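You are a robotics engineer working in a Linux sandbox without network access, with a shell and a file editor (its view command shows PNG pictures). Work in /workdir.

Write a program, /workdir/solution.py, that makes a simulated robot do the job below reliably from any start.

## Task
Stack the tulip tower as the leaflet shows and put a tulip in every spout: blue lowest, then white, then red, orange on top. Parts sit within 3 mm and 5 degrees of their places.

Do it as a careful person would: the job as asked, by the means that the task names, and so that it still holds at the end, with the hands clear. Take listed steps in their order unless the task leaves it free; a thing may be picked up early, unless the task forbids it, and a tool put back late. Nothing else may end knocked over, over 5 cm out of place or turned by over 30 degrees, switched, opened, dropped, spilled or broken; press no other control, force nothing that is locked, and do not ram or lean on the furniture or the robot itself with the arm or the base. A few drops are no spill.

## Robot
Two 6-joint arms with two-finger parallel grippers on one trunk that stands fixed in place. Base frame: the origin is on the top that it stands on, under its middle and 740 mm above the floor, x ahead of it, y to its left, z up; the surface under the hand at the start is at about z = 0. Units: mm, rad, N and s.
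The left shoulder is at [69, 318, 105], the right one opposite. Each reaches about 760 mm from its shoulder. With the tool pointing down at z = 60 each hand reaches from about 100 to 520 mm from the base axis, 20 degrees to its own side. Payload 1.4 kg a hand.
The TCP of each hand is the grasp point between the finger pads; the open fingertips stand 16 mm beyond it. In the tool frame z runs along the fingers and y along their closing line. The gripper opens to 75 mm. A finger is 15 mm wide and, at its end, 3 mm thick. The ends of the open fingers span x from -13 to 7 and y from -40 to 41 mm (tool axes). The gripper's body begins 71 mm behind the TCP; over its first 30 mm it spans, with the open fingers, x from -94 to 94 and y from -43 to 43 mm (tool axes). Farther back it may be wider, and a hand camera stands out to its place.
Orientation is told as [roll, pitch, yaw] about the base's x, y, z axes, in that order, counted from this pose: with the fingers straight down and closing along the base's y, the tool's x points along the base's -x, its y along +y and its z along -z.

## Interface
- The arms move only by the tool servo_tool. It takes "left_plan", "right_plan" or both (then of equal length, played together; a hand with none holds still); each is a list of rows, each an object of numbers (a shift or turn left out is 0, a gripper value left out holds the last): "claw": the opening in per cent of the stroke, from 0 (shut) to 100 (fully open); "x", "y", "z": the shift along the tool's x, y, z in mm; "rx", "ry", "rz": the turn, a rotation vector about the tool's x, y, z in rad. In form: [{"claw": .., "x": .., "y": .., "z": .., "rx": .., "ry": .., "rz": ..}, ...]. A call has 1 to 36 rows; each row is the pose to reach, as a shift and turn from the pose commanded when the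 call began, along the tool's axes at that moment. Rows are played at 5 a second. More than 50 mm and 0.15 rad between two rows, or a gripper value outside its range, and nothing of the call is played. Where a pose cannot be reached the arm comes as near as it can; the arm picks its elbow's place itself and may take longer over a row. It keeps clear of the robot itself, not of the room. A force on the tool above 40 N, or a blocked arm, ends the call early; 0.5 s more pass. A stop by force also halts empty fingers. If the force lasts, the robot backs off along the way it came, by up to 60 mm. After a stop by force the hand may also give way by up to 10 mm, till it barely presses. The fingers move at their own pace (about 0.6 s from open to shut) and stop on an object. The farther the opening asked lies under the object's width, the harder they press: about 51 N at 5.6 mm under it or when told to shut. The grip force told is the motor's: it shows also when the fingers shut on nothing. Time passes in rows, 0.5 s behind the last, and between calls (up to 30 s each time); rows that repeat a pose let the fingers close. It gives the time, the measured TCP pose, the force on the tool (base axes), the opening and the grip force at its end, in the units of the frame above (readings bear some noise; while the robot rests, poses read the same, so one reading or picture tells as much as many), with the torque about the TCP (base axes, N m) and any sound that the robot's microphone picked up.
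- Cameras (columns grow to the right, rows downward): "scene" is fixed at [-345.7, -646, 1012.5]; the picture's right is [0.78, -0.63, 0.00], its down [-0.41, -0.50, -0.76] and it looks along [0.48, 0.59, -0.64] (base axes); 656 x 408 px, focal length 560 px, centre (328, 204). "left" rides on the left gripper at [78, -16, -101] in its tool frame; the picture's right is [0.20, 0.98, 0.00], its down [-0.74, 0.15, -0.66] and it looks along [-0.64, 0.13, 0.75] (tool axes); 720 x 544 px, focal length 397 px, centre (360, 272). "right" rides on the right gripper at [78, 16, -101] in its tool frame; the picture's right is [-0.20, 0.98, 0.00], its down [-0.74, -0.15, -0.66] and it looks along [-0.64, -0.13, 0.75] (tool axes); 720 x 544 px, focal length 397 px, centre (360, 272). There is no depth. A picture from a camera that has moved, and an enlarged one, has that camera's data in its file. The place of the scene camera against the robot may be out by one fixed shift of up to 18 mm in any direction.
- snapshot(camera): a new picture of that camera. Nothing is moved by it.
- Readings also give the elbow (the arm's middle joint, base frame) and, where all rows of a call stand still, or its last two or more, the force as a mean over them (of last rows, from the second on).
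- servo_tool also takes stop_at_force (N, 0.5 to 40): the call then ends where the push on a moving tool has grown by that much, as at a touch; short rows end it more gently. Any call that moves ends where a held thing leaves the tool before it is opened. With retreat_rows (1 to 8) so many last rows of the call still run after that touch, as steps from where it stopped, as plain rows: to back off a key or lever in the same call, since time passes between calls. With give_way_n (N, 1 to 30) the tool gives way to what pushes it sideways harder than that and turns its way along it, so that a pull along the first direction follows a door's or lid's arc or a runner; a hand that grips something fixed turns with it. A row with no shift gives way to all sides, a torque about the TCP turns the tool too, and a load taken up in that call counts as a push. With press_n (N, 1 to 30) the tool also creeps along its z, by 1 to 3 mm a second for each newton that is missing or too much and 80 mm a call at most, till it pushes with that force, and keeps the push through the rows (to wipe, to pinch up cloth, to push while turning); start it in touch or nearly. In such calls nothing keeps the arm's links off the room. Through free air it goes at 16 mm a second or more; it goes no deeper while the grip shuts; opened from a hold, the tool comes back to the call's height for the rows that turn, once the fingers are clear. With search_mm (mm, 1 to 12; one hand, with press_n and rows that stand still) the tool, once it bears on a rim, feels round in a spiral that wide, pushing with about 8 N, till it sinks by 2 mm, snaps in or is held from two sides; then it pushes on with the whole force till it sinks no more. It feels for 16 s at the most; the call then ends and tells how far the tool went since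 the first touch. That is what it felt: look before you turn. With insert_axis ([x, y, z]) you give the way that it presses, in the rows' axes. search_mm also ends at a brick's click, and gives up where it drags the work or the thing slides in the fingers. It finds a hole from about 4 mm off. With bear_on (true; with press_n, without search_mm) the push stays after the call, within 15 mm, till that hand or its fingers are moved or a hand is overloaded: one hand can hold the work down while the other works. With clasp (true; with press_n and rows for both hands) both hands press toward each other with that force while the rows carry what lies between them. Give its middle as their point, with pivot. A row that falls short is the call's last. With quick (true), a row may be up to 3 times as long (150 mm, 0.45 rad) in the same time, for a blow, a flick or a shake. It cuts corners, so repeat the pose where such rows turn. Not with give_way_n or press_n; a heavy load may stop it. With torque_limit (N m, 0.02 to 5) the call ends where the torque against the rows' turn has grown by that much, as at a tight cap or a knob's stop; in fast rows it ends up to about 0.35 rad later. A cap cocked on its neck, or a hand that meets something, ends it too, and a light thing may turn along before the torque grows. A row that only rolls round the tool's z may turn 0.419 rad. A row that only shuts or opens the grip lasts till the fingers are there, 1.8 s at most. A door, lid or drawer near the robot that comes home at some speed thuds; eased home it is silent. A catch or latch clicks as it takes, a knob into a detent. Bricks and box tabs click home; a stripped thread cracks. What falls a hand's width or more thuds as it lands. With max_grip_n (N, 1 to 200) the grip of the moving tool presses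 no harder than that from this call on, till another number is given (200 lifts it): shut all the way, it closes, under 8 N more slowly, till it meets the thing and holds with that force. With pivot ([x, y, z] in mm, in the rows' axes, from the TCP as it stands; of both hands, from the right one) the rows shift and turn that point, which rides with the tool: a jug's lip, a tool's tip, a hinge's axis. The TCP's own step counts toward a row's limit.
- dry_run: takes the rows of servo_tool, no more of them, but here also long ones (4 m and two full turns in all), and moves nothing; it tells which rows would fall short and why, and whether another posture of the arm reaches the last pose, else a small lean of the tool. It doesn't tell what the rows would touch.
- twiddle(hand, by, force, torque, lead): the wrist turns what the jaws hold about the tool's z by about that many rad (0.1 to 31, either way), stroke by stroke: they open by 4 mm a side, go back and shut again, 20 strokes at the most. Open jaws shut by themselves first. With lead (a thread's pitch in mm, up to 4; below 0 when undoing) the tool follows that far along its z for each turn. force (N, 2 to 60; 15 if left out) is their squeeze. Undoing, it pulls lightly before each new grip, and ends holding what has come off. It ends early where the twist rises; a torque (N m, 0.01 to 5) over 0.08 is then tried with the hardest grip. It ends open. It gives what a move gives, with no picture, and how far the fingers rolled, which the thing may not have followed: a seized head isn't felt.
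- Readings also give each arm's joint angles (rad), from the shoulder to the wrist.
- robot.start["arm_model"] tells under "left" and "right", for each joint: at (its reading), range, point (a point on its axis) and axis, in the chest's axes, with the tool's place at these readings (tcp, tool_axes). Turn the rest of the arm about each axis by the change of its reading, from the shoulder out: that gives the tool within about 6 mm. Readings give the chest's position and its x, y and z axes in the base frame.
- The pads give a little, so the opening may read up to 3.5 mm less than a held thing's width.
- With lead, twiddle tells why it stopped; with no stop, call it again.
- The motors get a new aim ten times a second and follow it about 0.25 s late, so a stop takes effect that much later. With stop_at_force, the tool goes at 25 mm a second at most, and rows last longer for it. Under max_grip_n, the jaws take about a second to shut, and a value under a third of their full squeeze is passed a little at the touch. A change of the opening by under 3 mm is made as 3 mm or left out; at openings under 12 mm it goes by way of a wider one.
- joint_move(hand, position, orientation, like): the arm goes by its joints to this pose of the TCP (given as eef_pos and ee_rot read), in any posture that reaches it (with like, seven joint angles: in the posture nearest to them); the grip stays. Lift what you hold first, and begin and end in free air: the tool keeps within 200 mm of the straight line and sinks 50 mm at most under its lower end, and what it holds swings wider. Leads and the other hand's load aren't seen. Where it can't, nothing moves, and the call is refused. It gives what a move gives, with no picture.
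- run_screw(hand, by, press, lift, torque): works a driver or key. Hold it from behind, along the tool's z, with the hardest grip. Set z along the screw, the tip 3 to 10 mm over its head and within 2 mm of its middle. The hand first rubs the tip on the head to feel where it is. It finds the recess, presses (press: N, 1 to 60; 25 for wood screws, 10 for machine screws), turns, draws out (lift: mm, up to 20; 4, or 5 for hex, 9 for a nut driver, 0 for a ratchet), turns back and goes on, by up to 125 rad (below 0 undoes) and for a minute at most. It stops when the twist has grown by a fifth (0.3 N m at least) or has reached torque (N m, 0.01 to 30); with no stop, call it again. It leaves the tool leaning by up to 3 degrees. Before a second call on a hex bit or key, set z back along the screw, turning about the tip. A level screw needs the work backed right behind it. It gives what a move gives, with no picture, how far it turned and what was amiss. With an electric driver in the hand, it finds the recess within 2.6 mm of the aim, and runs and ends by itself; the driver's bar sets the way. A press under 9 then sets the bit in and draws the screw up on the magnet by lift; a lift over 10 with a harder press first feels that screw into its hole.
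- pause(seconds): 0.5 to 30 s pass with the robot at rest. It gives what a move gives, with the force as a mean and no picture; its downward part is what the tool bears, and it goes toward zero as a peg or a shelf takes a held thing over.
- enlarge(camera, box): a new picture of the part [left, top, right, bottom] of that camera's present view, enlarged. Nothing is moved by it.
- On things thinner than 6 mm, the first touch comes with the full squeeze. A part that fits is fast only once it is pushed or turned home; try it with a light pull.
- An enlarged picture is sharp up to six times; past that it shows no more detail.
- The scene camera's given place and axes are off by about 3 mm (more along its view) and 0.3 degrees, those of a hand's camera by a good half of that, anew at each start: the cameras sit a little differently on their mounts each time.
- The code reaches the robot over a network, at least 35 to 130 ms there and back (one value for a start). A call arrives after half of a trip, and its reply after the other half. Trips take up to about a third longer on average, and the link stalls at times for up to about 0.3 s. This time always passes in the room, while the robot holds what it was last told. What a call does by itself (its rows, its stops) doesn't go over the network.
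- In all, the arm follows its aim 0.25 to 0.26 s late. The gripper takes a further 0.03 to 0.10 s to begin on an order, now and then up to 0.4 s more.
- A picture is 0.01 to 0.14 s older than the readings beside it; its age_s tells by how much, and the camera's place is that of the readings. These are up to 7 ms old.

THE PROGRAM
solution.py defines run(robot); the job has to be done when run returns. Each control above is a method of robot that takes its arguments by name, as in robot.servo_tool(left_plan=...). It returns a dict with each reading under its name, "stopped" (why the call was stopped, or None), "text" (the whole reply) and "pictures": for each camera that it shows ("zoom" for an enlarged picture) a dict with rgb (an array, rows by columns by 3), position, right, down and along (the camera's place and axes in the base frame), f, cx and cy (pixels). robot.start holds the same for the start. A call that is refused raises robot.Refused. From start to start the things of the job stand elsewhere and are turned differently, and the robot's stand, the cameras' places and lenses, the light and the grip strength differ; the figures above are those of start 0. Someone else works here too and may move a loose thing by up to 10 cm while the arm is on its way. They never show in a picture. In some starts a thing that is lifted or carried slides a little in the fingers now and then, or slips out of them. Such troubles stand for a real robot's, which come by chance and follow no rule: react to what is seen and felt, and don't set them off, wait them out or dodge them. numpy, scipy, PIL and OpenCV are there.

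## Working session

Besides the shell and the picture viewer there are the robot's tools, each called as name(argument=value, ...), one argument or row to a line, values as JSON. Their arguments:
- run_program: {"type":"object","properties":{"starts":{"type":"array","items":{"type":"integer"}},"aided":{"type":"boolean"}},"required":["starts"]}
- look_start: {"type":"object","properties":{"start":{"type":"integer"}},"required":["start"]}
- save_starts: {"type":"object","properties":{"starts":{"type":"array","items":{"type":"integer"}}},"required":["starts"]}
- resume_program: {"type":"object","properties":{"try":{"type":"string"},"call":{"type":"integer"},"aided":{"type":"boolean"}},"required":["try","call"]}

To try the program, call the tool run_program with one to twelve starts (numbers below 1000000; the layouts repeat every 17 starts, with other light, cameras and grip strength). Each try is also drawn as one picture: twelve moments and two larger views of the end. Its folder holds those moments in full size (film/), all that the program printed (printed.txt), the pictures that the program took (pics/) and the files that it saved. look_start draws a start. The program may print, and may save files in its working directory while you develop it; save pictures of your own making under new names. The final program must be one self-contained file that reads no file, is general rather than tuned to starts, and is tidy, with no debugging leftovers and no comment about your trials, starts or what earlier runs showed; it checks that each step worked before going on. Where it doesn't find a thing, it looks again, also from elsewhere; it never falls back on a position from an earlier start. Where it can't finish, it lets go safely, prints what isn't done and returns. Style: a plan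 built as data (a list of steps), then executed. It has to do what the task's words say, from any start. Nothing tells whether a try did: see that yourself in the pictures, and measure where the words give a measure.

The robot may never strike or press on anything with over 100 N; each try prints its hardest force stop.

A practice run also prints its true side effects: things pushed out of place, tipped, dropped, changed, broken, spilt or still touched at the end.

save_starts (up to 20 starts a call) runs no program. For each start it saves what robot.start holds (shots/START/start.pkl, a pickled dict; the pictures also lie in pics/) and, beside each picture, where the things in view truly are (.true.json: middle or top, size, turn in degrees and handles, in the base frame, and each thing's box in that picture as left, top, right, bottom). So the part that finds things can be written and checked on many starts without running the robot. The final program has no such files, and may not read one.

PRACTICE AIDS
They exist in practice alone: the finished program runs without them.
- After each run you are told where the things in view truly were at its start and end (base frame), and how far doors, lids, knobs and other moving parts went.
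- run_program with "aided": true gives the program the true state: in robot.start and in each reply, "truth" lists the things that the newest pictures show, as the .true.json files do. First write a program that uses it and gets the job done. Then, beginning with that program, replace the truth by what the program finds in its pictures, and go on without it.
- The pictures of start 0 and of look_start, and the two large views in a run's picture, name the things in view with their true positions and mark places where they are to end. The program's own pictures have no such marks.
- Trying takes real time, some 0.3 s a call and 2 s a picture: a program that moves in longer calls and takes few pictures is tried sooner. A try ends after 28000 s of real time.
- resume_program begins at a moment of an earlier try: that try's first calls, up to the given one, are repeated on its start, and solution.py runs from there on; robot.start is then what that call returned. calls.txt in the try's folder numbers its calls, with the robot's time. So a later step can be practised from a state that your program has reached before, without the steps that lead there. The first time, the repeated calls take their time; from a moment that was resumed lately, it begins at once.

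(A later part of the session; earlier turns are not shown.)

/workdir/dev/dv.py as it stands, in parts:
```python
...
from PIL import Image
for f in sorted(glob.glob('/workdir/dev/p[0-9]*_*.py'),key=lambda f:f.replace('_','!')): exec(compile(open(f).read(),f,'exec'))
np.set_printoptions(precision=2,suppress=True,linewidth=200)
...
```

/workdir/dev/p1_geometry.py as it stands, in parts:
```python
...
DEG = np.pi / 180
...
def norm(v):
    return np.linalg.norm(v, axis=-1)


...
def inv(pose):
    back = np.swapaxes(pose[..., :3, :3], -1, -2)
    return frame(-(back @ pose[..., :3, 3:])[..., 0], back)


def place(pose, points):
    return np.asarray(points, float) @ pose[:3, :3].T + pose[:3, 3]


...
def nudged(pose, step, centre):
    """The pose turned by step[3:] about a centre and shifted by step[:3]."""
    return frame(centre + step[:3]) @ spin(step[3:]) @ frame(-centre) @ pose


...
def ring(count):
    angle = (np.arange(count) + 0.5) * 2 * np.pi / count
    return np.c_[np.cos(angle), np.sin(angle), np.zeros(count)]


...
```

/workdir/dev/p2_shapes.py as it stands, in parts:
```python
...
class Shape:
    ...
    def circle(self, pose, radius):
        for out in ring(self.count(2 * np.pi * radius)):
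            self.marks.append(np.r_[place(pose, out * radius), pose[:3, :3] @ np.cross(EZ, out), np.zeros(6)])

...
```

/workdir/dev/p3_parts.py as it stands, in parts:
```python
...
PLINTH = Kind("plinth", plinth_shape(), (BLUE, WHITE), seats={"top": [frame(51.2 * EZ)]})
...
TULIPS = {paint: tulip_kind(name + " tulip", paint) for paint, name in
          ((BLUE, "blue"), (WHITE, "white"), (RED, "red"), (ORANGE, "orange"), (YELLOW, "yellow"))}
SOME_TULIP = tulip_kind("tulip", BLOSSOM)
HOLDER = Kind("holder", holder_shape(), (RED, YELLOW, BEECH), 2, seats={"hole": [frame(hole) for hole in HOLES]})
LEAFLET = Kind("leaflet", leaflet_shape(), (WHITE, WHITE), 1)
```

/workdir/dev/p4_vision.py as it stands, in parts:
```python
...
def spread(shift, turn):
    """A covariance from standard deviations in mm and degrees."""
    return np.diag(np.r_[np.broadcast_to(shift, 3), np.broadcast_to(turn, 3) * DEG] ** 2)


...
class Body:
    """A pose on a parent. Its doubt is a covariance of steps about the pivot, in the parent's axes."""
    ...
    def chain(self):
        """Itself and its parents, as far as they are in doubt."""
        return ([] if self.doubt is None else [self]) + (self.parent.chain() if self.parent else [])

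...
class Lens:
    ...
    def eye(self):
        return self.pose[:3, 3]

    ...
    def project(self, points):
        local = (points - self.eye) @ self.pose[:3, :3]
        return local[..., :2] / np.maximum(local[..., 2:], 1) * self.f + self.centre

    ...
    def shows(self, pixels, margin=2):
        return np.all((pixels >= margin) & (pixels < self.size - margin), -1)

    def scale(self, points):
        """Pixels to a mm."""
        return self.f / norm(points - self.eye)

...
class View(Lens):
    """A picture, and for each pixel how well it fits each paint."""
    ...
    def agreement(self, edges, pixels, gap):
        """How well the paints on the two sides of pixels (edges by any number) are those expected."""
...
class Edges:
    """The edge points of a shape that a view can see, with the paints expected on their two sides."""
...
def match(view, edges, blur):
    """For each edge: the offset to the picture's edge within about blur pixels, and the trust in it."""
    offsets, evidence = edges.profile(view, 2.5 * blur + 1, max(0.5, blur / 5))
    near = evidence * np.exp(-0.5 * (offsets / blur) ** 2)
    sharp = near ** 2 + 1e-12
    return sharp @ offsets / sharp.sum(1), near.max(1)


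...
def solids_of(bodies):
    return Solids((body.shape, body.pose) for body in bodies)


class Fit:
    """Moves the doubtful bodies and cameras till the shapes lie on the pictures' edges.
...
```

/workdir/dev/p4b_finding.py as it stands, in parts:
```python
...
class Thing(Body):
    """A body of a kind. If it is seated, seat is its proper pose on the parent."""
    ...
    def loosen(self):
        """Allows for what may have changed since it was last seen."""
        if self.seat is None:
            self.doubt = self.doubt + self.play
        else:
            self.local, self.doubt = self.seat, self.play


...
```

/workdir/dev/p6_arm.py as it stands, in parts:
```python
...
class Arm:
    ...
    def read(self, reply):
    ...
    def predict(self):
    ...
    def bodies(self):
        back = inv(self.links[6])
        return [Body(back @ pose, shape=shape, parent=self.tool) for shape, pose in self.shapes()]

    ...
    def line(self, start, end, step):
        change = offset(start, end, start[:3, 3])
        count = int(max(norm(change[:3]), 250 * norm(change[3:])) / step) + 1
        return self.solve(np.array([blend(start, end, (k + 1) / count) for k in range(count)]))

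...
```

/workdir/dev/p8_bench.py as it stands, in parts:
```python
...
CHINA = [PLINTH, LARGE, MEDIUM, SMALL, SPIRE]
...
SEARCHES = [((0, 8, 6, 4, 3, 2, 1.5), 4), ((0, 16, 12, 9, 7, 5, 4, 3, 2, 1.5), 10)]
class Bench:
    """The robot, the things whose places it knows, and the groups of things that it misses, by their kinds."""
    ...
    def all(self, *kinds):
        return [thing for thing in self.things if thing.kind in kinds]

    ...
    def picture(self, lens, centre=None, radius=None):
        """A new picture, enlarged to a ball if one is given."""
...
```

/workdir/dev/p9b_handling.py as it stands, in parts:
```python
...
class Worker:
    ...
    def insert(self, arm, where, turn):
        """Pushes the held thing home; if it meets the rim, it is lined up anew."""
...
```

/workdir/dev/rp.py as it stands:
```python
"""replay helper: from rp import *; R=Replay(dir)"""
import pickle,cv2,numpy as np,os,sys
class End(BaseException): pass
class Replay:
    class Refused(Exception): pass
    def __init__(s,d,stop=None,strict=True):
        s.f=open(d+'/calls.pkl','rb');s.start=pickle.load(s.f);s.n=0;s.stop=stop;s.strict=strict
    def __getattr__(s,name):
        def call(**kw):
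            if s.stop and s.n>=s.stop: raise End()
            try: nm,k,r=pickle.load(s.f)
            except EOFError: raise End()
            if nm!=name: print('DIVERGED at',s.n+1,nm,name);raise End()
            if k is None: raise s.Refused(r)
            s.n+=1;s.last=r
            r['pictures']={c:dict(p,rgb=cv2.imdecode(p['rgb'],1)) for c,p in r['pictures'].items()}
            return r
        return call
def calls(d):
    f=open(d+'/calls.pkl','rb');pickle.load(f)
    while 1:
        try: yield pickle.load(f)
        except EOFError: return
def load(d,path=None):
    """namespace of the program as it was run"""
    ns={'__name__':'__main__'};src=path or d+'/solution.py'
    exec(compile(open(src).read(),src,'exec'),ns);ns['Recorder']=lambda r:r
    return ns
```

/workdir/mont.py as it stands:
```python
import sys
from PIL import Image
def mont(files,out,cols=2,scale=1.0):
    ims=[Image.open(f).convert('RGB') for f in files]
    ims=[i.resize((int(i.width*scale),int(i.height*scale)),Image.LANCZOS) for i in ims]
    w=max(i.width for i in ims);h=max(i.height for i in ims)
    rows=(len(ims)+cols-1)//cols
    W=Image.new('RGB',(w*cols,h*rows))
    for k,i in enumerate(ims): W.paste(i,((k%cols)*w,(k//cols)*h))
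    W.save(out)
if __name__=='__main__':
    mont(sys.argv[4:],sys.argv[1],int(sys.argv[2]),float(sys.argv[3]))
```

View /tmp/a.png

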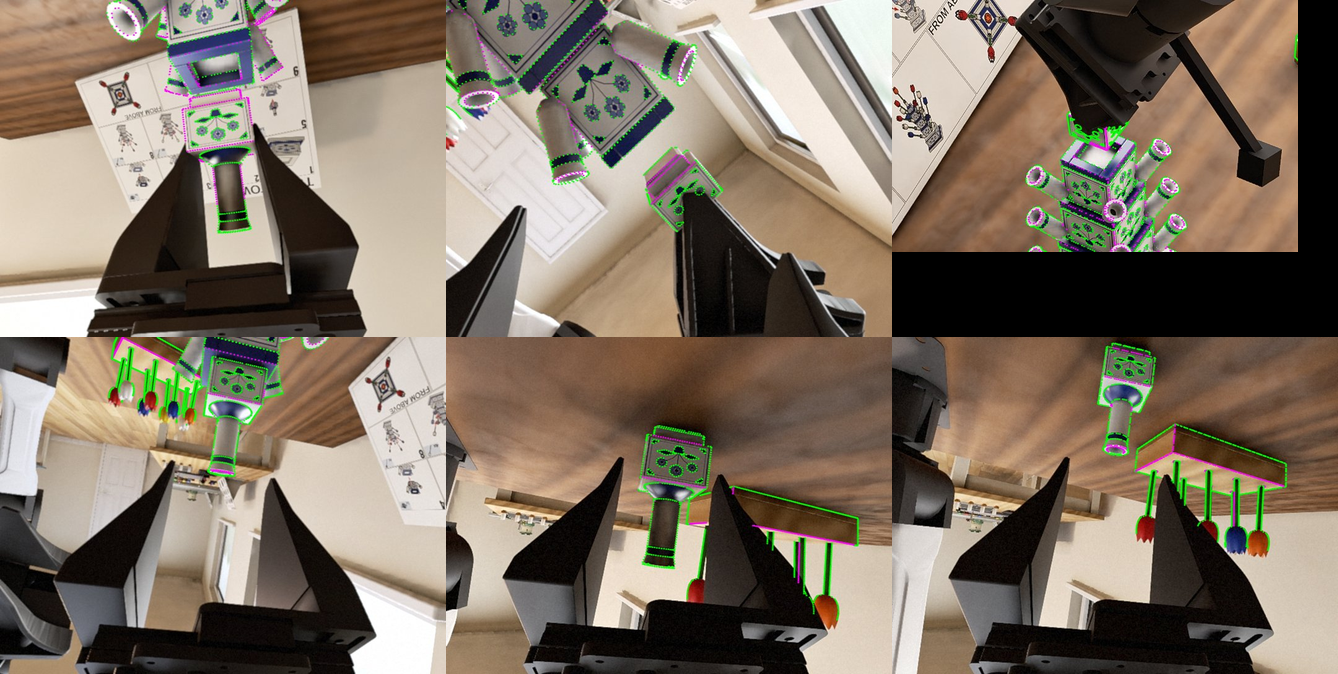

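```bash
cd /workdir/dev; export OMP_NUM_THREADS=1 OPENBLAS_NUM_THREADS=1; cat > cases.py <<'E'
"""python cases.py rundir... : replay and dump every top-level fit as plain data -> rundir/cases.pkl"""
import sys,os,pickle; sys.path.insert(0,'/workdir/dev'); os.makedirs('/tmp/rp',exist_ok=True)
from rp import *
import io,contextlib
for d in [os.path.abspath(x) for x in sys.argv[1:]]:
    cwd=os.getcwd();os.chdir('/tmp/rp')
    ns=load(d);ns['DRAW']=False;R=Replay(d);B=ns['Bench'];old=B.fit;depth=[0];out=open(d+'/cases.pkl','wb')
    V=ns['View'];vi=V.__init__
    def init(s,name,picture,camera): vi(s,name,picture,camera);s.picture=picture
    V.__init__=init
    def fit(b,views,groups,needed=(),**k):
        if depth[0]: return old(b,views,groups,needed,**k)
        th=b.things;tools=[a.tool for a in b.arms]
        par=lambda t:None if t.parent is None else ('t',th.index(t.parent)) if t.parent in th else ('a',tools.index(t.parent))
        f=sys._getframe(1);names=[]
        while f: names.append(f.f_code.co_name);f=f.f_back
        c=dict(k=int(repr(ns['_count'])[6:-1]),n=R.n,stack=names[:5],things=[(t.kind.name,t.local,t.doubt,t.pivot,par(t),t.seat,t.play) for t in th],
            arms=[(a.errors,a.doubt,a.motors,a.way,a.gap,th.index(a.load) if a.load else None) for a in b.arms],scene=b.scene.camera.local,
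            views=[(v.name,dict(v.picture,rgb=cv2.imencode('.png',v.picture['rgb'])[1])) for v in views],groups=[[th.index(t) for t in g] for g in groups],needed=[th.index(t) for t in needed])
        c=pickle.loads(pickle.dumps(c))
        depth[0]=1
        try: r=old(b,views,groups,needed,**k)
        finally: depth[0]=0
        c['ok']=r is not None;pickle.dump(c,out);return r
    B.fit=fit
    with contextlib.redirect_stdout(io.StringIO()):
        try: ns['run'](R)
        except End: print('END',file=sys.stderr)
    out.close();os.chdir(cwd)
E
cat > cs.py <<'E'
from dv import *
KINDS = {k.name: k for k in CHINA + list(TULIPS.values()) + [SOME_TULIP, HOLDER, LEAFLET]}
def cases(d):
    f=open(d+'/cases.pkl','rb')
    while 1:
        try: yield pickle.load(f)
        except EOFError: return
_b={}
def restore(d,c,views=None):
    if d not in _b:
        class R: start=pickle.load(open(d+'/calls.pkl','rb'))
        _b[d]=Bench(R)
    b=_b[d];b.missing={};b.scene.camera.local=c['scene']
    b.things=[Thing(l,D,KINDS[n].shape,pv,None,KINDS[n],s,pl) for n,l,D,pv,p,s,pl in c['things']]
    for t,row in zip(b.things,c['things']):
        p=row[4];t.parent=p and (b.things[p[1]] if p[0]=='t' else b.arms[p[1]].tool)
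    b.leaflet=(b.all(LEAFLET) or [None])[0]
    for a,(e,D,m,w,g,l) in zip(b.arms,c['arms']): a.errors,a.doubt,a.motors,a.way,a.gap=e,D,m,w,g;a.aim=m;a.load=None if l is None else b.things[l];a.predict()
    cam=lambda n:Body(np.eye(4),spread(2,0.03),pivot=np.zeros(3),parent=b.scene.camera) if n=='scene' else next(a.camera for a in b.arms if a.name==n)
    if views is None: views=[View(n,dict(p,rgb=cv2.imdecode(p['rgb'],1)),cam(n)) for n,p in c['views']]
    else:
        for v in views: v.camera=cam(v.name)
    return b,views,[[b.things[i] for i in g] for g in c['groups']],[b.things[i] for i in c['needed']]
def case(d,k): return next(c for c in cases(d) if c['k']==k)
E
(python cases.py ../runs/020_start6 ../runs/020_start1 & python cases.py ../runs/020_start8 ../runs/020_start22; wait); ls -la ../runs/020*/cases.pkl; df -h /workdir | tail -1; du -sh ../runs; grep -B4 "TROUBLE" ../runs/020_start[68]/dev.log | cut -c15-260
```

```text
-rw-r--r-- 1 agent agent  51436728 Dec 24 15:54 ../runs/020_start1/cases.pkl
-rw-r--r-- 1 agent agent  50671080 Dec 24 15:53 ../runs/020_start22/cases.pkl
-rw-r--r-- 1 agent agent 176250130 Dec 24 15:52 ../runs/020_start6/cases.pkl
-rw-r--r-- 1 agent agent 176175077 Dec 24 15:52 ../runs/020_start8/cases.pkl
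/dev/vda        252G  4.5G   77G   6% /
3.0G	../runs
art6/dev.log-  fit 68 REJECTED
art6/dev.log-  fit 69 call 355 r:0.41/490 | holde:0.15/83 | holde [ 0.8  0.6 -0. ] [-0.  -0.   0.4] 0.2s
art6/dev.log-  fit 69 call 355 r:0.41/490 | holde:0.15/83 | holde [ 0.9  0.6 -0. ] [-0.  -0.   0.4] 0.5s
art6/dev.log-  fit 69 REJECTED
art6/dev.log:TROUBLE 355 the holder is not where it was

art6/dev.log-  fit 70 REJECTED
art6/dev.log-  fit 71 call 369 r:0.43/501 | holde:0.19/86 | holde [ 1.1 -4.3 -0. ] [ 0.   0.  -0.1] 0.2s
art6/dev.log-  fit 71 call 369 r:0.43/501 | holde:0.19/86 | holde [ 1.1 -4.3 -0. ] [ 0.   0.  -0.1] 0.5s
art6/dev.log-  fit 71 REJECTED
art6/dev.log:TROUBLE 369 the holder is not where it was

art6/dev.log-ITEM red tulip right 20 0+0 small tier call 593 cpu 157 real 1309
art6/dev.log-  fit 115 call 598 r:0.52/534 | holde:0.14/90 red t:0.49/98 | red t [0.1 0.2 0.2] [-1.9  0.1  0. ] 0.2s
art6/dev.log-  fit 116 call 600 r:0.42/326 | holde:0.14/121 red t:0.71/101 | red t [-0.   0.1  0.3] [-1.2  0.6 -0. ] 0.2s
art6/dev.log-STOPPED 604 stopped in row 14 (right hand): the held thing left the tool; the commanded pose is now the measured one
art6/dev.log:TROUBLE 606 the right arm stopped: stopped in row 14 (right hand): the held thing left the tool; the commanded pose is now the measured one

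art8/dev.log-  fit 78 call 400 r:0.59/464 | white:0.00/0 0.4s
art8/dev.log-  fit 78 call 400 r:0.59/464 | white:0.00/0 1.2s
art8/dev.log-  fit 78 REJECTED
art8/dev.log-  fit 79 call 401 r:0.58/464 | holde:0.67/34 0.4s
art8/dev.log:TROUBLE 402 the white tulip is not where it was

art8/dev.log-  fit 97 call 479 r:0.74/411 | white:0.12/14 0.2s
art8/dev.log-  fit 97 call 479 r:0.74/411 | white:0.12/14 0.5s
art8/dev.log-  fit 97 REJECTED
art8/dev.log-  fit 98 call 480 r:0.74/411 | holde:0.67/82 0.2s
art8/dev.log:TROUBLE 481 the white tulip is not where it was
```

```bash
cd /workdir/runs; python ../mont.py /tmp/a.png 3 0.62 020_start6/fits/068_right.jpg 020_start6/fits/070_right.jpg 020_start8/fits/078_right.jpg 020_start8/fits/097_*.jpg 020_start8/fits/077_*.jpg 020_start6/fits/115_right.jpg; grep "fit 68\|fit 70" 020_start6/dev.log | cut -c1-200;  grep -A12 "TROUBLE 402" 020_start8/dev.log | cut -c1-200
```

```text
  fit 68 call 354 r:0.40/490 | holde:0.14/82 white:0.21/70 0.2s
  fit 68 call 354 r:0.40/491 | holde:0.14/83 white:0.20/70 0.5s
  fit 68 REJECTED
  fit 70 call 368 r:0.42/501 | holde:0.18/86 white:0.22/78 0.2s
  fit 70 call 368 r:0.42/501 | holde:0.18/86 white:0.22/78 0.5s
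  fit 70 REJECTED
TROUBLE 402 the white tulip is not where it was
  fit 80 call 405 l:0.60/669 |  0.4s
  fit 81 call 408 l:0.60/673 r:0.64/671 s:0.17/68 | white:0.62/86 | white [ 0.6  0.1 -2.3] [-1.   2.2 -0. ] 0.9s
  fit 81 call 408 l:0.60/675 r:0.64/671 s:0.17/68 | white:0.62/86 | white [ 0.5  0.1 -2.4] [-1.   2.2 -0. ] 2.3s
  fit 81 call 408 l:0.60/673 r:0.63/671 s:0.00/0 | white:0.62/86 | white [ 0.5  0.1 -2.3] [-1.   2.3 -0. ] 3.4s
  fit 82 call 408 l:0.60/673 r:0.63/671 | white:0.62/86 | white [ 0.5  0.1 -2.3] [-1.   2.3 -0. ] 1.0s
   after [ 0.8 -2.1  2.8]
ITEM white tulip right 50 4+2 medium tier call 408 cpu 117 real 852
  fit 83 call 413 r:0.66/697 | white:0.66/19 | white [ 0.1  0.2 -0. ] [-1.4  0.6 -0. ] 0.4s
  fit 84 call 415 r:0.64/417 | white:0.70/50 | white [ 0.1  0.2 -0. ] [-2.3  0.7  0. ] 0.4s
  fit 85 call 423 r:0.55/252 l:0.65/468 s:0.75/569 | mediu:0.57/116 white:0.88/281 | white [0.7 1.  1.5] [ 0.3  0.7 -0.3] 0.8s
   misfit [ 2.9 53.1  0.5]
  fit 86 call 427 r:0.55/397 l:0.67/484 s:0.77/545 | mediu:0.56/116 white:0.86/299 0.9s
```

View /tmp/a.png

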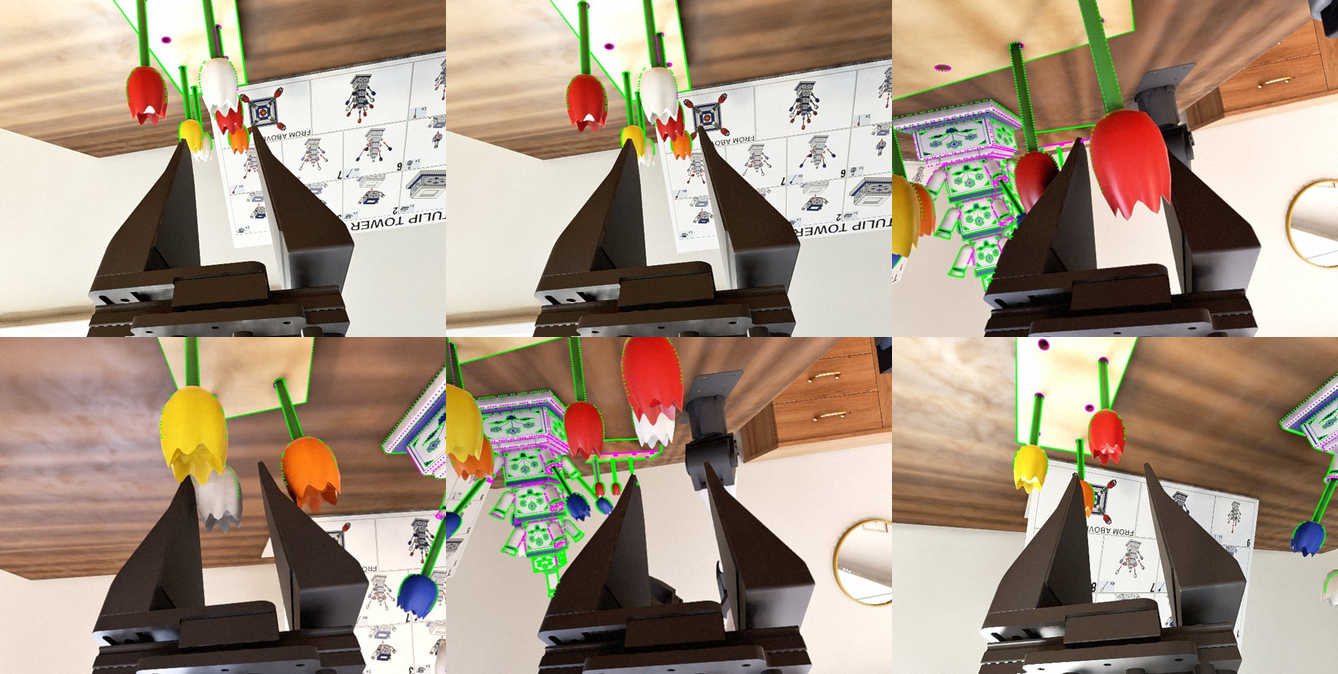

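```bash
cd /workdir/dev; export OMP_NUM_THREADS=1 OPENBLAS_NUM_THREADS=1; cat > acc.py <<'E'
"""true and falsified fits with statistics -> /tmp/acc_<run>.pkl"""
from cs import *
def stats(b,views,groups):
    S=solids_of(b.bodies());out={}
    for v in views:
        for t in dict.fromkeys(t for g in groups for t in g):
            if not v.shows(v.project(t.centre),-t.shape.reach*v.scale(t.centre)): continue
            e=Edges(v,t.shape,t.pose,S,150)
            if not len(e.points): continue
            w=e.weights*v.shows(e.pixels);tr=match(v,e,1.5)[1]
            ag=View.agreement;View.agreement=lambda s,e,p,g:s.shows(p)*1.0
            eo=match(v,e,1.5)[1];View.agreement=ag
            pa=v.agreement(e,e.pixels[:,None],max(1.8,min(.7*e.scale,3)))[:,0]
            ch=[];px=e.pixels
            for a in ring(4)[:,:2]:
                e.pixels=px+a*max(7,4*e.scale);ch.append(w@match(v,e,1.5)[1])
            out[v.name,b.things.index(t)]=(w.sum(),w@tr,w@eo,w@pa,np.mean(ch),e.scale)
    return out
def run(b,views,groups,k):
    for t in {l for g in groups for x in g for l in x.chain() if isinstance(l,Thing)}: t.loosen()
    f=Fit([(v,g) for v in views for g in groups],b.bodies(),*SEARCHES[k])
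    return f
rng=np.random.default_rng(0)
for d in sys.argv[1:]:
    res=[]
    for c in cases(d):
        if not c['needed']: continue
        b,V,G,N=restore(d,c);run(b,V,G,0)
        rel=lambda:[inv(V[0].pose)@t.pose for t in N]
        true=rel();meta=dict(d=d,k=c['k'],stack=c['stack'],ok=c['ok'],needed=c['needed'],names=[t.kind.name for t in N],held=[t.parent is not None and not isinstance(t.parent,Thing) for t in N])
        res.append(dict(meta,mode='true',s=stats(b,V,G)))
        if 'sight' in c['stack'] or rng.random()<.15:
          for rep in range(3 if not N[0].kind.is_tulip and 'sight' in c['stack'] else 1):
            a=rng.uniform(0,6.3);sh=rng.uniform(10,70)*np.array([np.cos(a),np.sin(a),0]);yaw=rng.uniform(-.3,.3)
            for k in (0,1):
                b,V,G,N=restore(d,c,V);root=N[-1].chain()[-1]
                if not isinstance(root,Thing): break
                root.local=nudged(root.local,np.r_[sh,0,0,yaw],root.centre);run(b,V,G,k)
                e=norm(place(rel()[-1],N[-1].shape.middle)-place(true[-1],N[-1].shape.middle))
                res.append(dict(meta,mode='moved%d'%k,by=norm(sh),err=e,s=stats(b,V,G)))
    pickle.dump(res,open('/tmp/acc_%s.pkl'%d.split('/')[-1],'wb'))
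E
time (python acc.py ../runs/020_start6 ../runs/020_start1 & python acc.py ../runs/020_start8 ../runs/020_start22; wait)
```

```text
real	4m23.165s
user	8m37.984s
sys	0m2.115s
```

```bash
cd /workdir/dev; cat > acc2.py <<'E'
import pickle,glob,numpy as np,cv2
import matplotlib; matplotlib.use('Agg'); import matplotlib.pyplot as plt
R=sum((pickle.load(open(f,'rb')) for f in glob.glob('/tmp/acc_*.pkl')),[])
rows=[]
for r in R:
    good=r['mode']=='true' or r['err']<3
    bad=r['mode']!='true' and r['err']>6
    if not(good or bad): continue
    for i,n,h in list(zip(r['needed'],r['names'],r['held']))[(0 if r['mode']=='true' else -1):]:
        s=np.array([v[:5] for (vn,t),v in r['s'].items() if t==i] or [[0]*5]).sum(0)
        al=np.array([v[:5] for v in r['s'].values()] or [[0]*5]).sum(0)
        rows.append((good,'tulip' in n,s[0],*(s[1:]/(s[0]+5)),al[1]/(al[0]+5),r['d'][-2:],r['k'],r['mode'],n))
A=np.array([x[:8] for x in rows],float)
fig,ax=plt.subplots(2,4,figsize=(16,8))
for j,tul in enumerate((0,1)):
    for k,(x,xn) in enumerate(((2,'n'),(4,'edge only'),(5,'paint only'),(6,'chance'))):
        for g,c in ((1,'g'),(0,'r')):
            m=(A[:,0]==g)&(A[:,1]==tul);ax[j,k].plot(A[m,x],A[m,3],c+'.',ms=4)
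        ax[j,k].set_xlabel(xn);ax[j,k].grid()
    ax[j,0].set_xscale('log')
plt.tight_layout();plt.savefig('/tmp/a.png',dpi=80)
for m in ('moved0','moved1'):
    for lo,hi in ((10,20),(20,30),(30,45),(45,70)):
        x=[r['err']<3 for r in R if r['mode']==m and lo<r['by']<hi];print(m,lo,hi,len(x),round(np.mean(x),2),end=' | ')
E
python acc2.py
```

```text
Traceback (most recent call last):
  File "/workdir/dev/acc2.py", line 2, in <module>
    import matplotlib; matplotlib.use('Agg'); import matplotlib.pyplot as plt
    ^^^^^^^^^^^^^^^^^
ModuleNotFoundError: No module named 'matplotlib'
```

View /tmp/a.png

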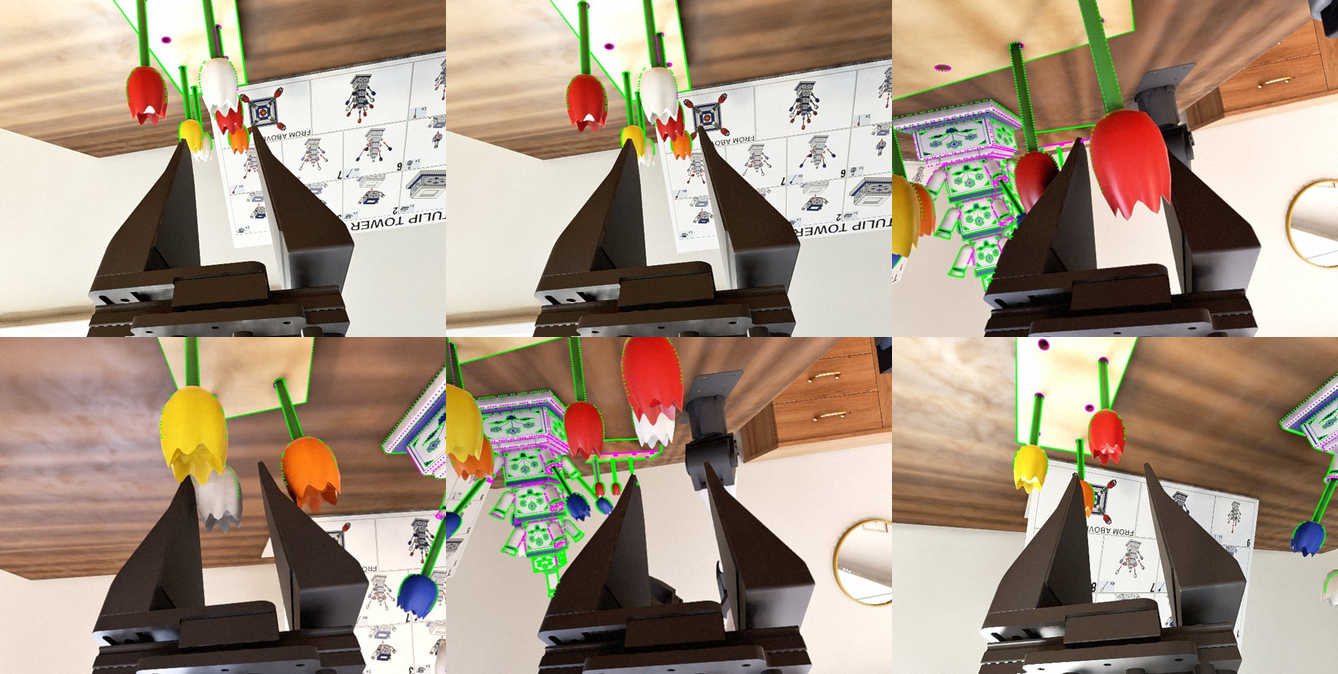

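```bash
cd /workdir/dev; cat > pl.py <<'E'
import cv2,numpy as np
def scatter(sets,xl,xr=(0,1),yr=(0,1),W=330):
    im=np.full((W,W,3),255,np.uint8)
    for k in range(11): cv2.line(im,(k*W//10,0),(k*W//10,W),(225,)*3);cv2.line(im,(0,k*W//10),(W,k*W//10),(225,)*3)
    for (x,y),c in sets:
        for a,b in zip(x,y): cv2.circle(im,(int((a-xr[0])/(xr[1]-xr[0])*W),int(W-(b-yr[0])/(yr[1]-yr[0])*W)),2,c,-1)
    cv2.putText(im,xl,(5,15),0,.5,(0,0,0));cv2.rectangle(im,(0,0),(W-1,W-1),(0,0,0));return im
E
python - <<'E'
s=open('acc2.py').read()
s=s.replace("import matplotlib; matplotlib.use('Agg'); import matplotlib.pyplot as plt","from pl import *")
i=s.index('fig,ax');j=s.index("for m in ('moved0'")
s=s[:i]+'''A[:,2]=np.log10(A[:,2]+1)/3
im=np.vstack([np.hstack([scatter([((A[m,x],A[m,3]),c) for g,c in ((1,(0,160,0)),(0,(0,0,255))) for m in [(A[:,0]==g)&(A[:,1]==tul)]],('tulip ' if tul else 'china ')+xn) for x,xn in ((2,'log n/3'),(4,'edge only'),(5,'paint only'),(6,'chance'))]) for tul in (0,1)])
cv2.imwrite('/tmp/a.png',im)
'''+s[j:]
open('acc2.py','w').write(s)
E
python acc2.py
```

```text
moved0 10 20 40 0.22 | moved0 20 30 41 0.0 | moved0 30 45 76 0.0 | moved0 45 70 127 0.0 | moved1 10 20 40 0.4 | moved1 20 30 41 0.07 | moved1 30 45 76 0.08 | moved1 45 70 127 0.0 | 
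```

View /tmp/a.png

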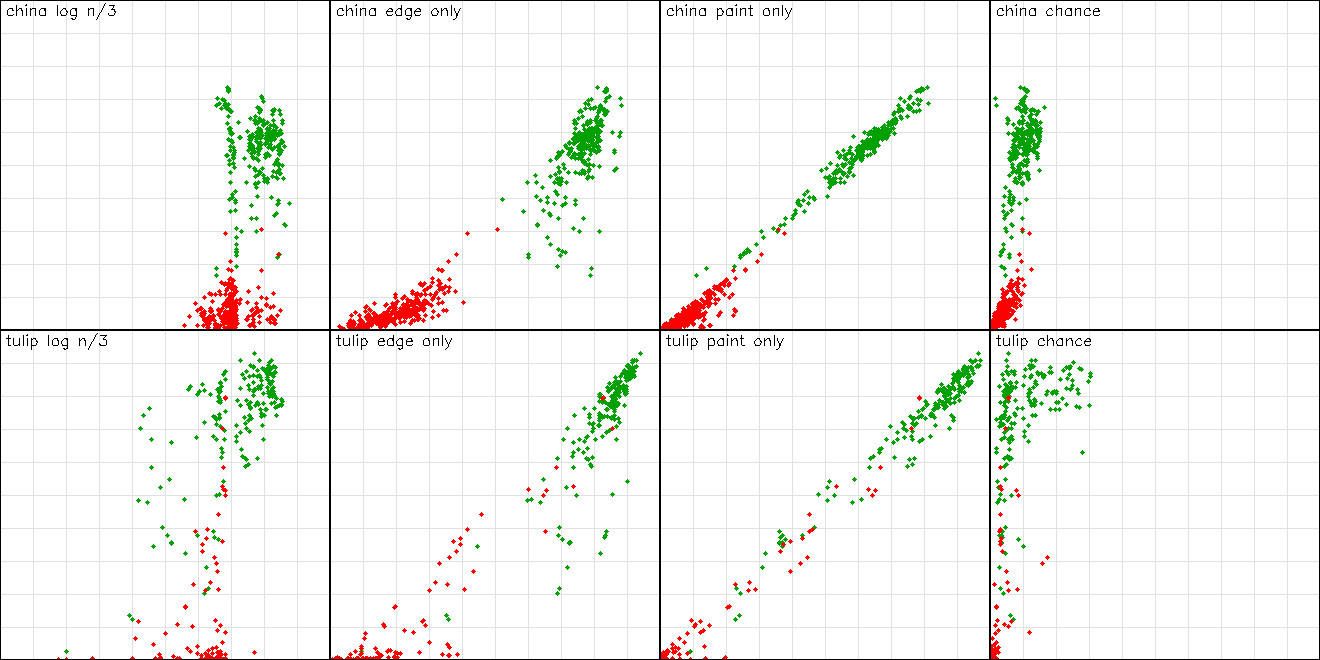

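```bash
cd /workdir/dev; cat > acc3.py <<'E'
import pickle,glob,numpy as np
from cs import cases
R=sum((pickle.load(open(f,'rb')) for f in glob.glob('/tmp/acc_*.pkl')),[])
TH={(d,c['k']):[(t[0],t[4]) for t in c['things']] for d in {r['d'] for r in R} for c in cases(d)}
def chain(th,i): return [i]+(chain(th,th[i][1][1]) if th[i][1] and th[i][1][0]=='t' else [])
def score(r,ids,view=None,pad=8):
    o={}
    for (v,t),s in r['s'].items():
        if ids is None or t in ids: o[v]=o.get(v,0)+np.array(s[:3])
    return {v:((.65*s[2]+.35*s[1])/(s[0]+pad),s[0]) for v,s in o.items()}
T,F,V=[],[],[]
for r in R:
    th=TH[r['d'],r['k']];tag=(r['d'][-2:],r['k'],r['stack'][1])
    for i in r['needed'][(0 if r['mode']=='true' else -1):]:
        j=chain(th,i)[-1] if 'sight' in r['stack'] else i
        g=[k for k in range(len(th)) if j in chain(th,k)]
        sc=max(score(r,g).values(),default=(0,0))
        if r['mode']=='true': T.append((round(sc[0],2),round(sc[1]),th[j][0],*tag))
        elif r['err']>6: F.append((round(sc[0],2),round(sc[1]),th[j][0],*tag,round(r['by']),round(r['err'])))
    if r['mode']=='true': V+=[(round(s,2),round(n),v,*tag) for v,(s,n) in score(r,None).items() if n>40]
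f=lambda L:'\n'.join(' '.join(map(str,x)) for x in L)
print('TRUE',len(T));print(f(sorted(T)[:10]));print('FALSE',len(F));print(f(sorted(F)[::-1][:16]));print('VIEWS',len(V));print(f(sorted(V)[:10]))
E
python acc3.py
```

```text
TRUE 476
0.08 114 medium tier t1 21 sight
0.48 111 spire t1 36 measure
0.48 118 spire t1 39 measure
0.5 125 spire t1 35 sight
0.5 140 spire 22 47 sight
0.51 141 spire 22 37 sight
0.52 108 spire t8 39 measure
0.52 140 spire 22 49 sight
0.52 140 spire t8 38 sight
0.53 140 spire 22 41 sight
FALSE 525
0.8 112 holder t6 95 sight 59 62
0.79 112 holder t6 95 sight 59 62
0.76 412 medium tier t8 92 measure 48 26
0.65 120 small tier 22 30 confirm 34 20
0.62 663 holder t8 44 sight 17 12
0.61 656 holder t8 44 sight 17 13
0.55 612 holder t8 52 sight 43 41
0.51 444 small tier t6 122 measure 36 20
0.51 422 large tier t8 61 measure 14 12
0.5 147 holder t6 87 sight 29 11
0.48 370 holder t8 128 sight 16 7
0.46 192 holder t8 137 sight 20 9
0.45 192 holder t8 137 sight 20 8
0.44 545 medium tier t6 91 measure 22 11
0.44 334 holder t8 115 sight 34 27
0.43 499 holder t6 42 sight 44 43
VIEWS 719
0.08 114 left t1 21 sight
0.48 211 left t6 7 survey
0.5 369 left t1 41 measure
0.52 75 scene t8 81 confirm
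0.53 226 right t1 41 measure
0.54 127 scene t8 100 confirm
0.54 224 right t1 36 measure
0.55 224 right t1 38 measure
0.55 226 right t1 39 measure
0.57 156 scene t8 12 survey
```

```bash
cd /workdir/dev; python - <<'E'
from cs import *
for d in ('../runs/020_start6','../runs/020_start8'):
    out=[]
    for c in cases(d):
        if c['stack'][2] in('measure','confirm') or c['stack'][1] in('measure','confirm'):
            P={};T=c['things']
            def pose(i):
                p=T[i][4]
                return T[i][1] if p is None else None if p[0]=='a' else pose(p[1])@T[i][1]
            ps={t[0]:pose(i) for i,t in enumerate(T) if t[0] in [k.name for k in CHINA] and (t[5] is not None or t[0]=='plinth')}
            if len(ps)==5: out.append([place(inv(ps['plinth'])@ps[k.name],k.shape.middle) for k in CHINA[1:]])
    out=np.array(out);print(d,len(out));print(out.mean(0).round(1).tolist(),out.std(0).round(1).tolist())
E
ls ../runs/020_start6 ../runs/020_start6/film | head -40; cat ../shots/6/*scene*.true.json | head -c 900
```

```text
../runs/020_start6 63
[[0.0, -0.0, 80.2], [0.3, 0.3, 130.6], [0.5, 0.0, 180.9], [0.7, 0.0, 237.7]] [[0.1, 0.1, 0.1], [0.2, 0.2, 0.3], [0.3, 0.3, 0.5], [0.4, 0.5, 0.6]]
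../runs/020_start8 63
[[0.1, -0.1, 80.1], [0.3, -0.3, 130.6], [0.2, -0.1, 180.9], [-0.1, 0.3, 237.7]] [[0.1, 0.1, 0.1], [0.2, 0.4, 0.3], [0.3, 0.3, 0.6], [0.4, 0.5, 0.6]]
../runs/020_start6:
calls.pkl
calls.txt
cases.pkl
dev.log
end.pkl
film
film.png
fits
pics
printed.txt
solution.py
world.pkl

../runs/020_start6/film:
00_0s.png
01_29s.png
02_68s.png
03_134s.png
04_197s.png
05_279s.png
06_392s.png
07_554s.png
08_677s.png
09_844s.png
10_944s.png
11_1070s.pngcat: '../shots/6/*scene*.true.json': No such file or directory
```

```bash
cd /workdir; ls shots/6 shots/6/*/; cat shots/6/pics/*scene*.true.json | head -c 700; cd dev; python - <<'E'
from cs import *
for d in ('../runs/020_start6','../runs/020_start8'):
    out=[]
    for c in cases(d):
        if 'confirm' in c['stack'] and c['k']>45:
            b,V,G,N=restore(d,c)
            for t in b.things:
                t.loosen()
                if t.kind in CHINA[1:]: t.doubt=spread((1.5,1.5,1),(1,1,2))
            Fit([(v,g) for v in V for g in G],b.bodies(),(0,6,4,3,2,1.5,1.5,1.5))
            p=b.all(PLINTH)[0].pose
            out.append([np.r_[(inv(t.parent.pose)@t.pose)[2,3],place(inv(p)@t.pose,t.shape.middle)[:2],(inv(p)@t.pose)[:2,2]/DEG] for k in CHINA[1:] for t in b.all(k)])
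    out=np.array(out);print(d,len(out),np.degrees(np.arctan2(p[1,0],p[0,0])));print(np.c_[out.mean(0),out.std(0)].round(1))
E
```

```text
shots/6:
pics
start.pkl

shots/6/pics/:
000_left.json
000_left.png
000_left.true.json
000_right.json
000_right.png
000_right.true.json
000_scene.json
000_scene.png
000_scene.true.json
{"time_s": 0.0, "things": [{"name": "large tower tier", "centre": [172.0, 170.0, 29.0], "size": [104.0, 104.0, 58.0], "yaw": -77.0, "tilt": 0, "foot_top_z": [0.0, 58.0], "box": [346, 226, 378, 259]}, {"name": "medium tower tier", "centre": [445.0, 408.0, 29.0], "size": [96.0, 96.0, 58.0], "yaw": -77.0, "tilt": 0, "foot_top_z": [0.0, 58.0], "box": [227, 236, 265, 261]}, {"name": "small tower tier", "centre": [386.0, 622.0, 29.0], "size": [88.0, 88.0, 58.0], "yaw": -52.0, "tilt": 0, "foot_top_z": [0.0, 58.0], "box": [198, 310, 228, 323]}, {"name": "tower spire", "centre": [219.0, 18.0, 35.0], "size": [33.0, 33.0, 70.0], "yaw": -69.0, "tilt": 0, "foot_top_z": [0.0, 70.0], "box": [365, 199, 376,../runs/020_start6 12 -0.27477301116516034
[[51.4 -0.1 -0.1  0.  -0.1  0.2  0.3  0.2  0.2  0.2]
 [50.1  0.4  0.6  0.1  0.1  0.3  0.3  0.3  0.1  0.2]
 [50.   0.8  0.1  0.1  0.   0.3  0.3  0.7  0.1  0.1]
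 [50.7  1.1  0.1  0.2  0.2  0.1  0.4  0.9  0.4  0.3]]
../runs/020_start8 15 -0.14877156759131602
[[51.3  0.1 -0.1  0.1 -0.   0.1  0.2  0.2  0.1  0.2]
 [50.1  0.5 -0.3  0.1  0.1  0.4  0.3  0.5  0.2  0.2]
 [50.1  0.5 -0.   0.1  0.1  0.4  0.4  0.5  0.1  0.2]
 [50.7  0.1  0.6 -0.2  0.2  0.1  0.4  0.6  0.2  0.4]]
```

```bash
cd /workdir; python - <<'E'
import json
j=json.load(open('shots/6/pics/000_scene.true.json'));print(j.keys());print([t for t in j['things'] if 'plinth' in t['name'] or 'blue' in t['name']][:2]); print({k for t in j['things'] for k in t})
E
ls start0/pics; python -c "
from PIL import Image
im=Image.open('start0/pics/000_scene.png');print(im.size);im.resize((im.width*2,im.height*2),Image.LANCZOS).save('/tmp/a.png')"
```

```text
dict_keys(['time_s', 'things'])
[{'name': 'blue wooden tulip', 'centre': [161.0, 449.0, 66.0], 'size': [25.0, 24.0, 115.0], 'yaw': -76.0, 'tilt': 2, 'foot_top_z': [8.0, 124.0], 'box': [304, 288, 312, 309]}, {'name': 'blue wooden tulip', 'centre': [426.0, -148.0, 66.0], 'size': [25.0, 24.0, 115.0], 'yaw': -88.0, 'tilt': 2, 'foot_top_z': [8.0, 124.0], 'box': [345, 134, 351, 155]}]
{'centre', 'name', 'box', 'size', 'yaw', 'tilt', 'foot_top_z'}
000_left.json
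000_left.png
000_right.json
000_right.png
000_scene.json
000_scene.png
(656, 408)
```

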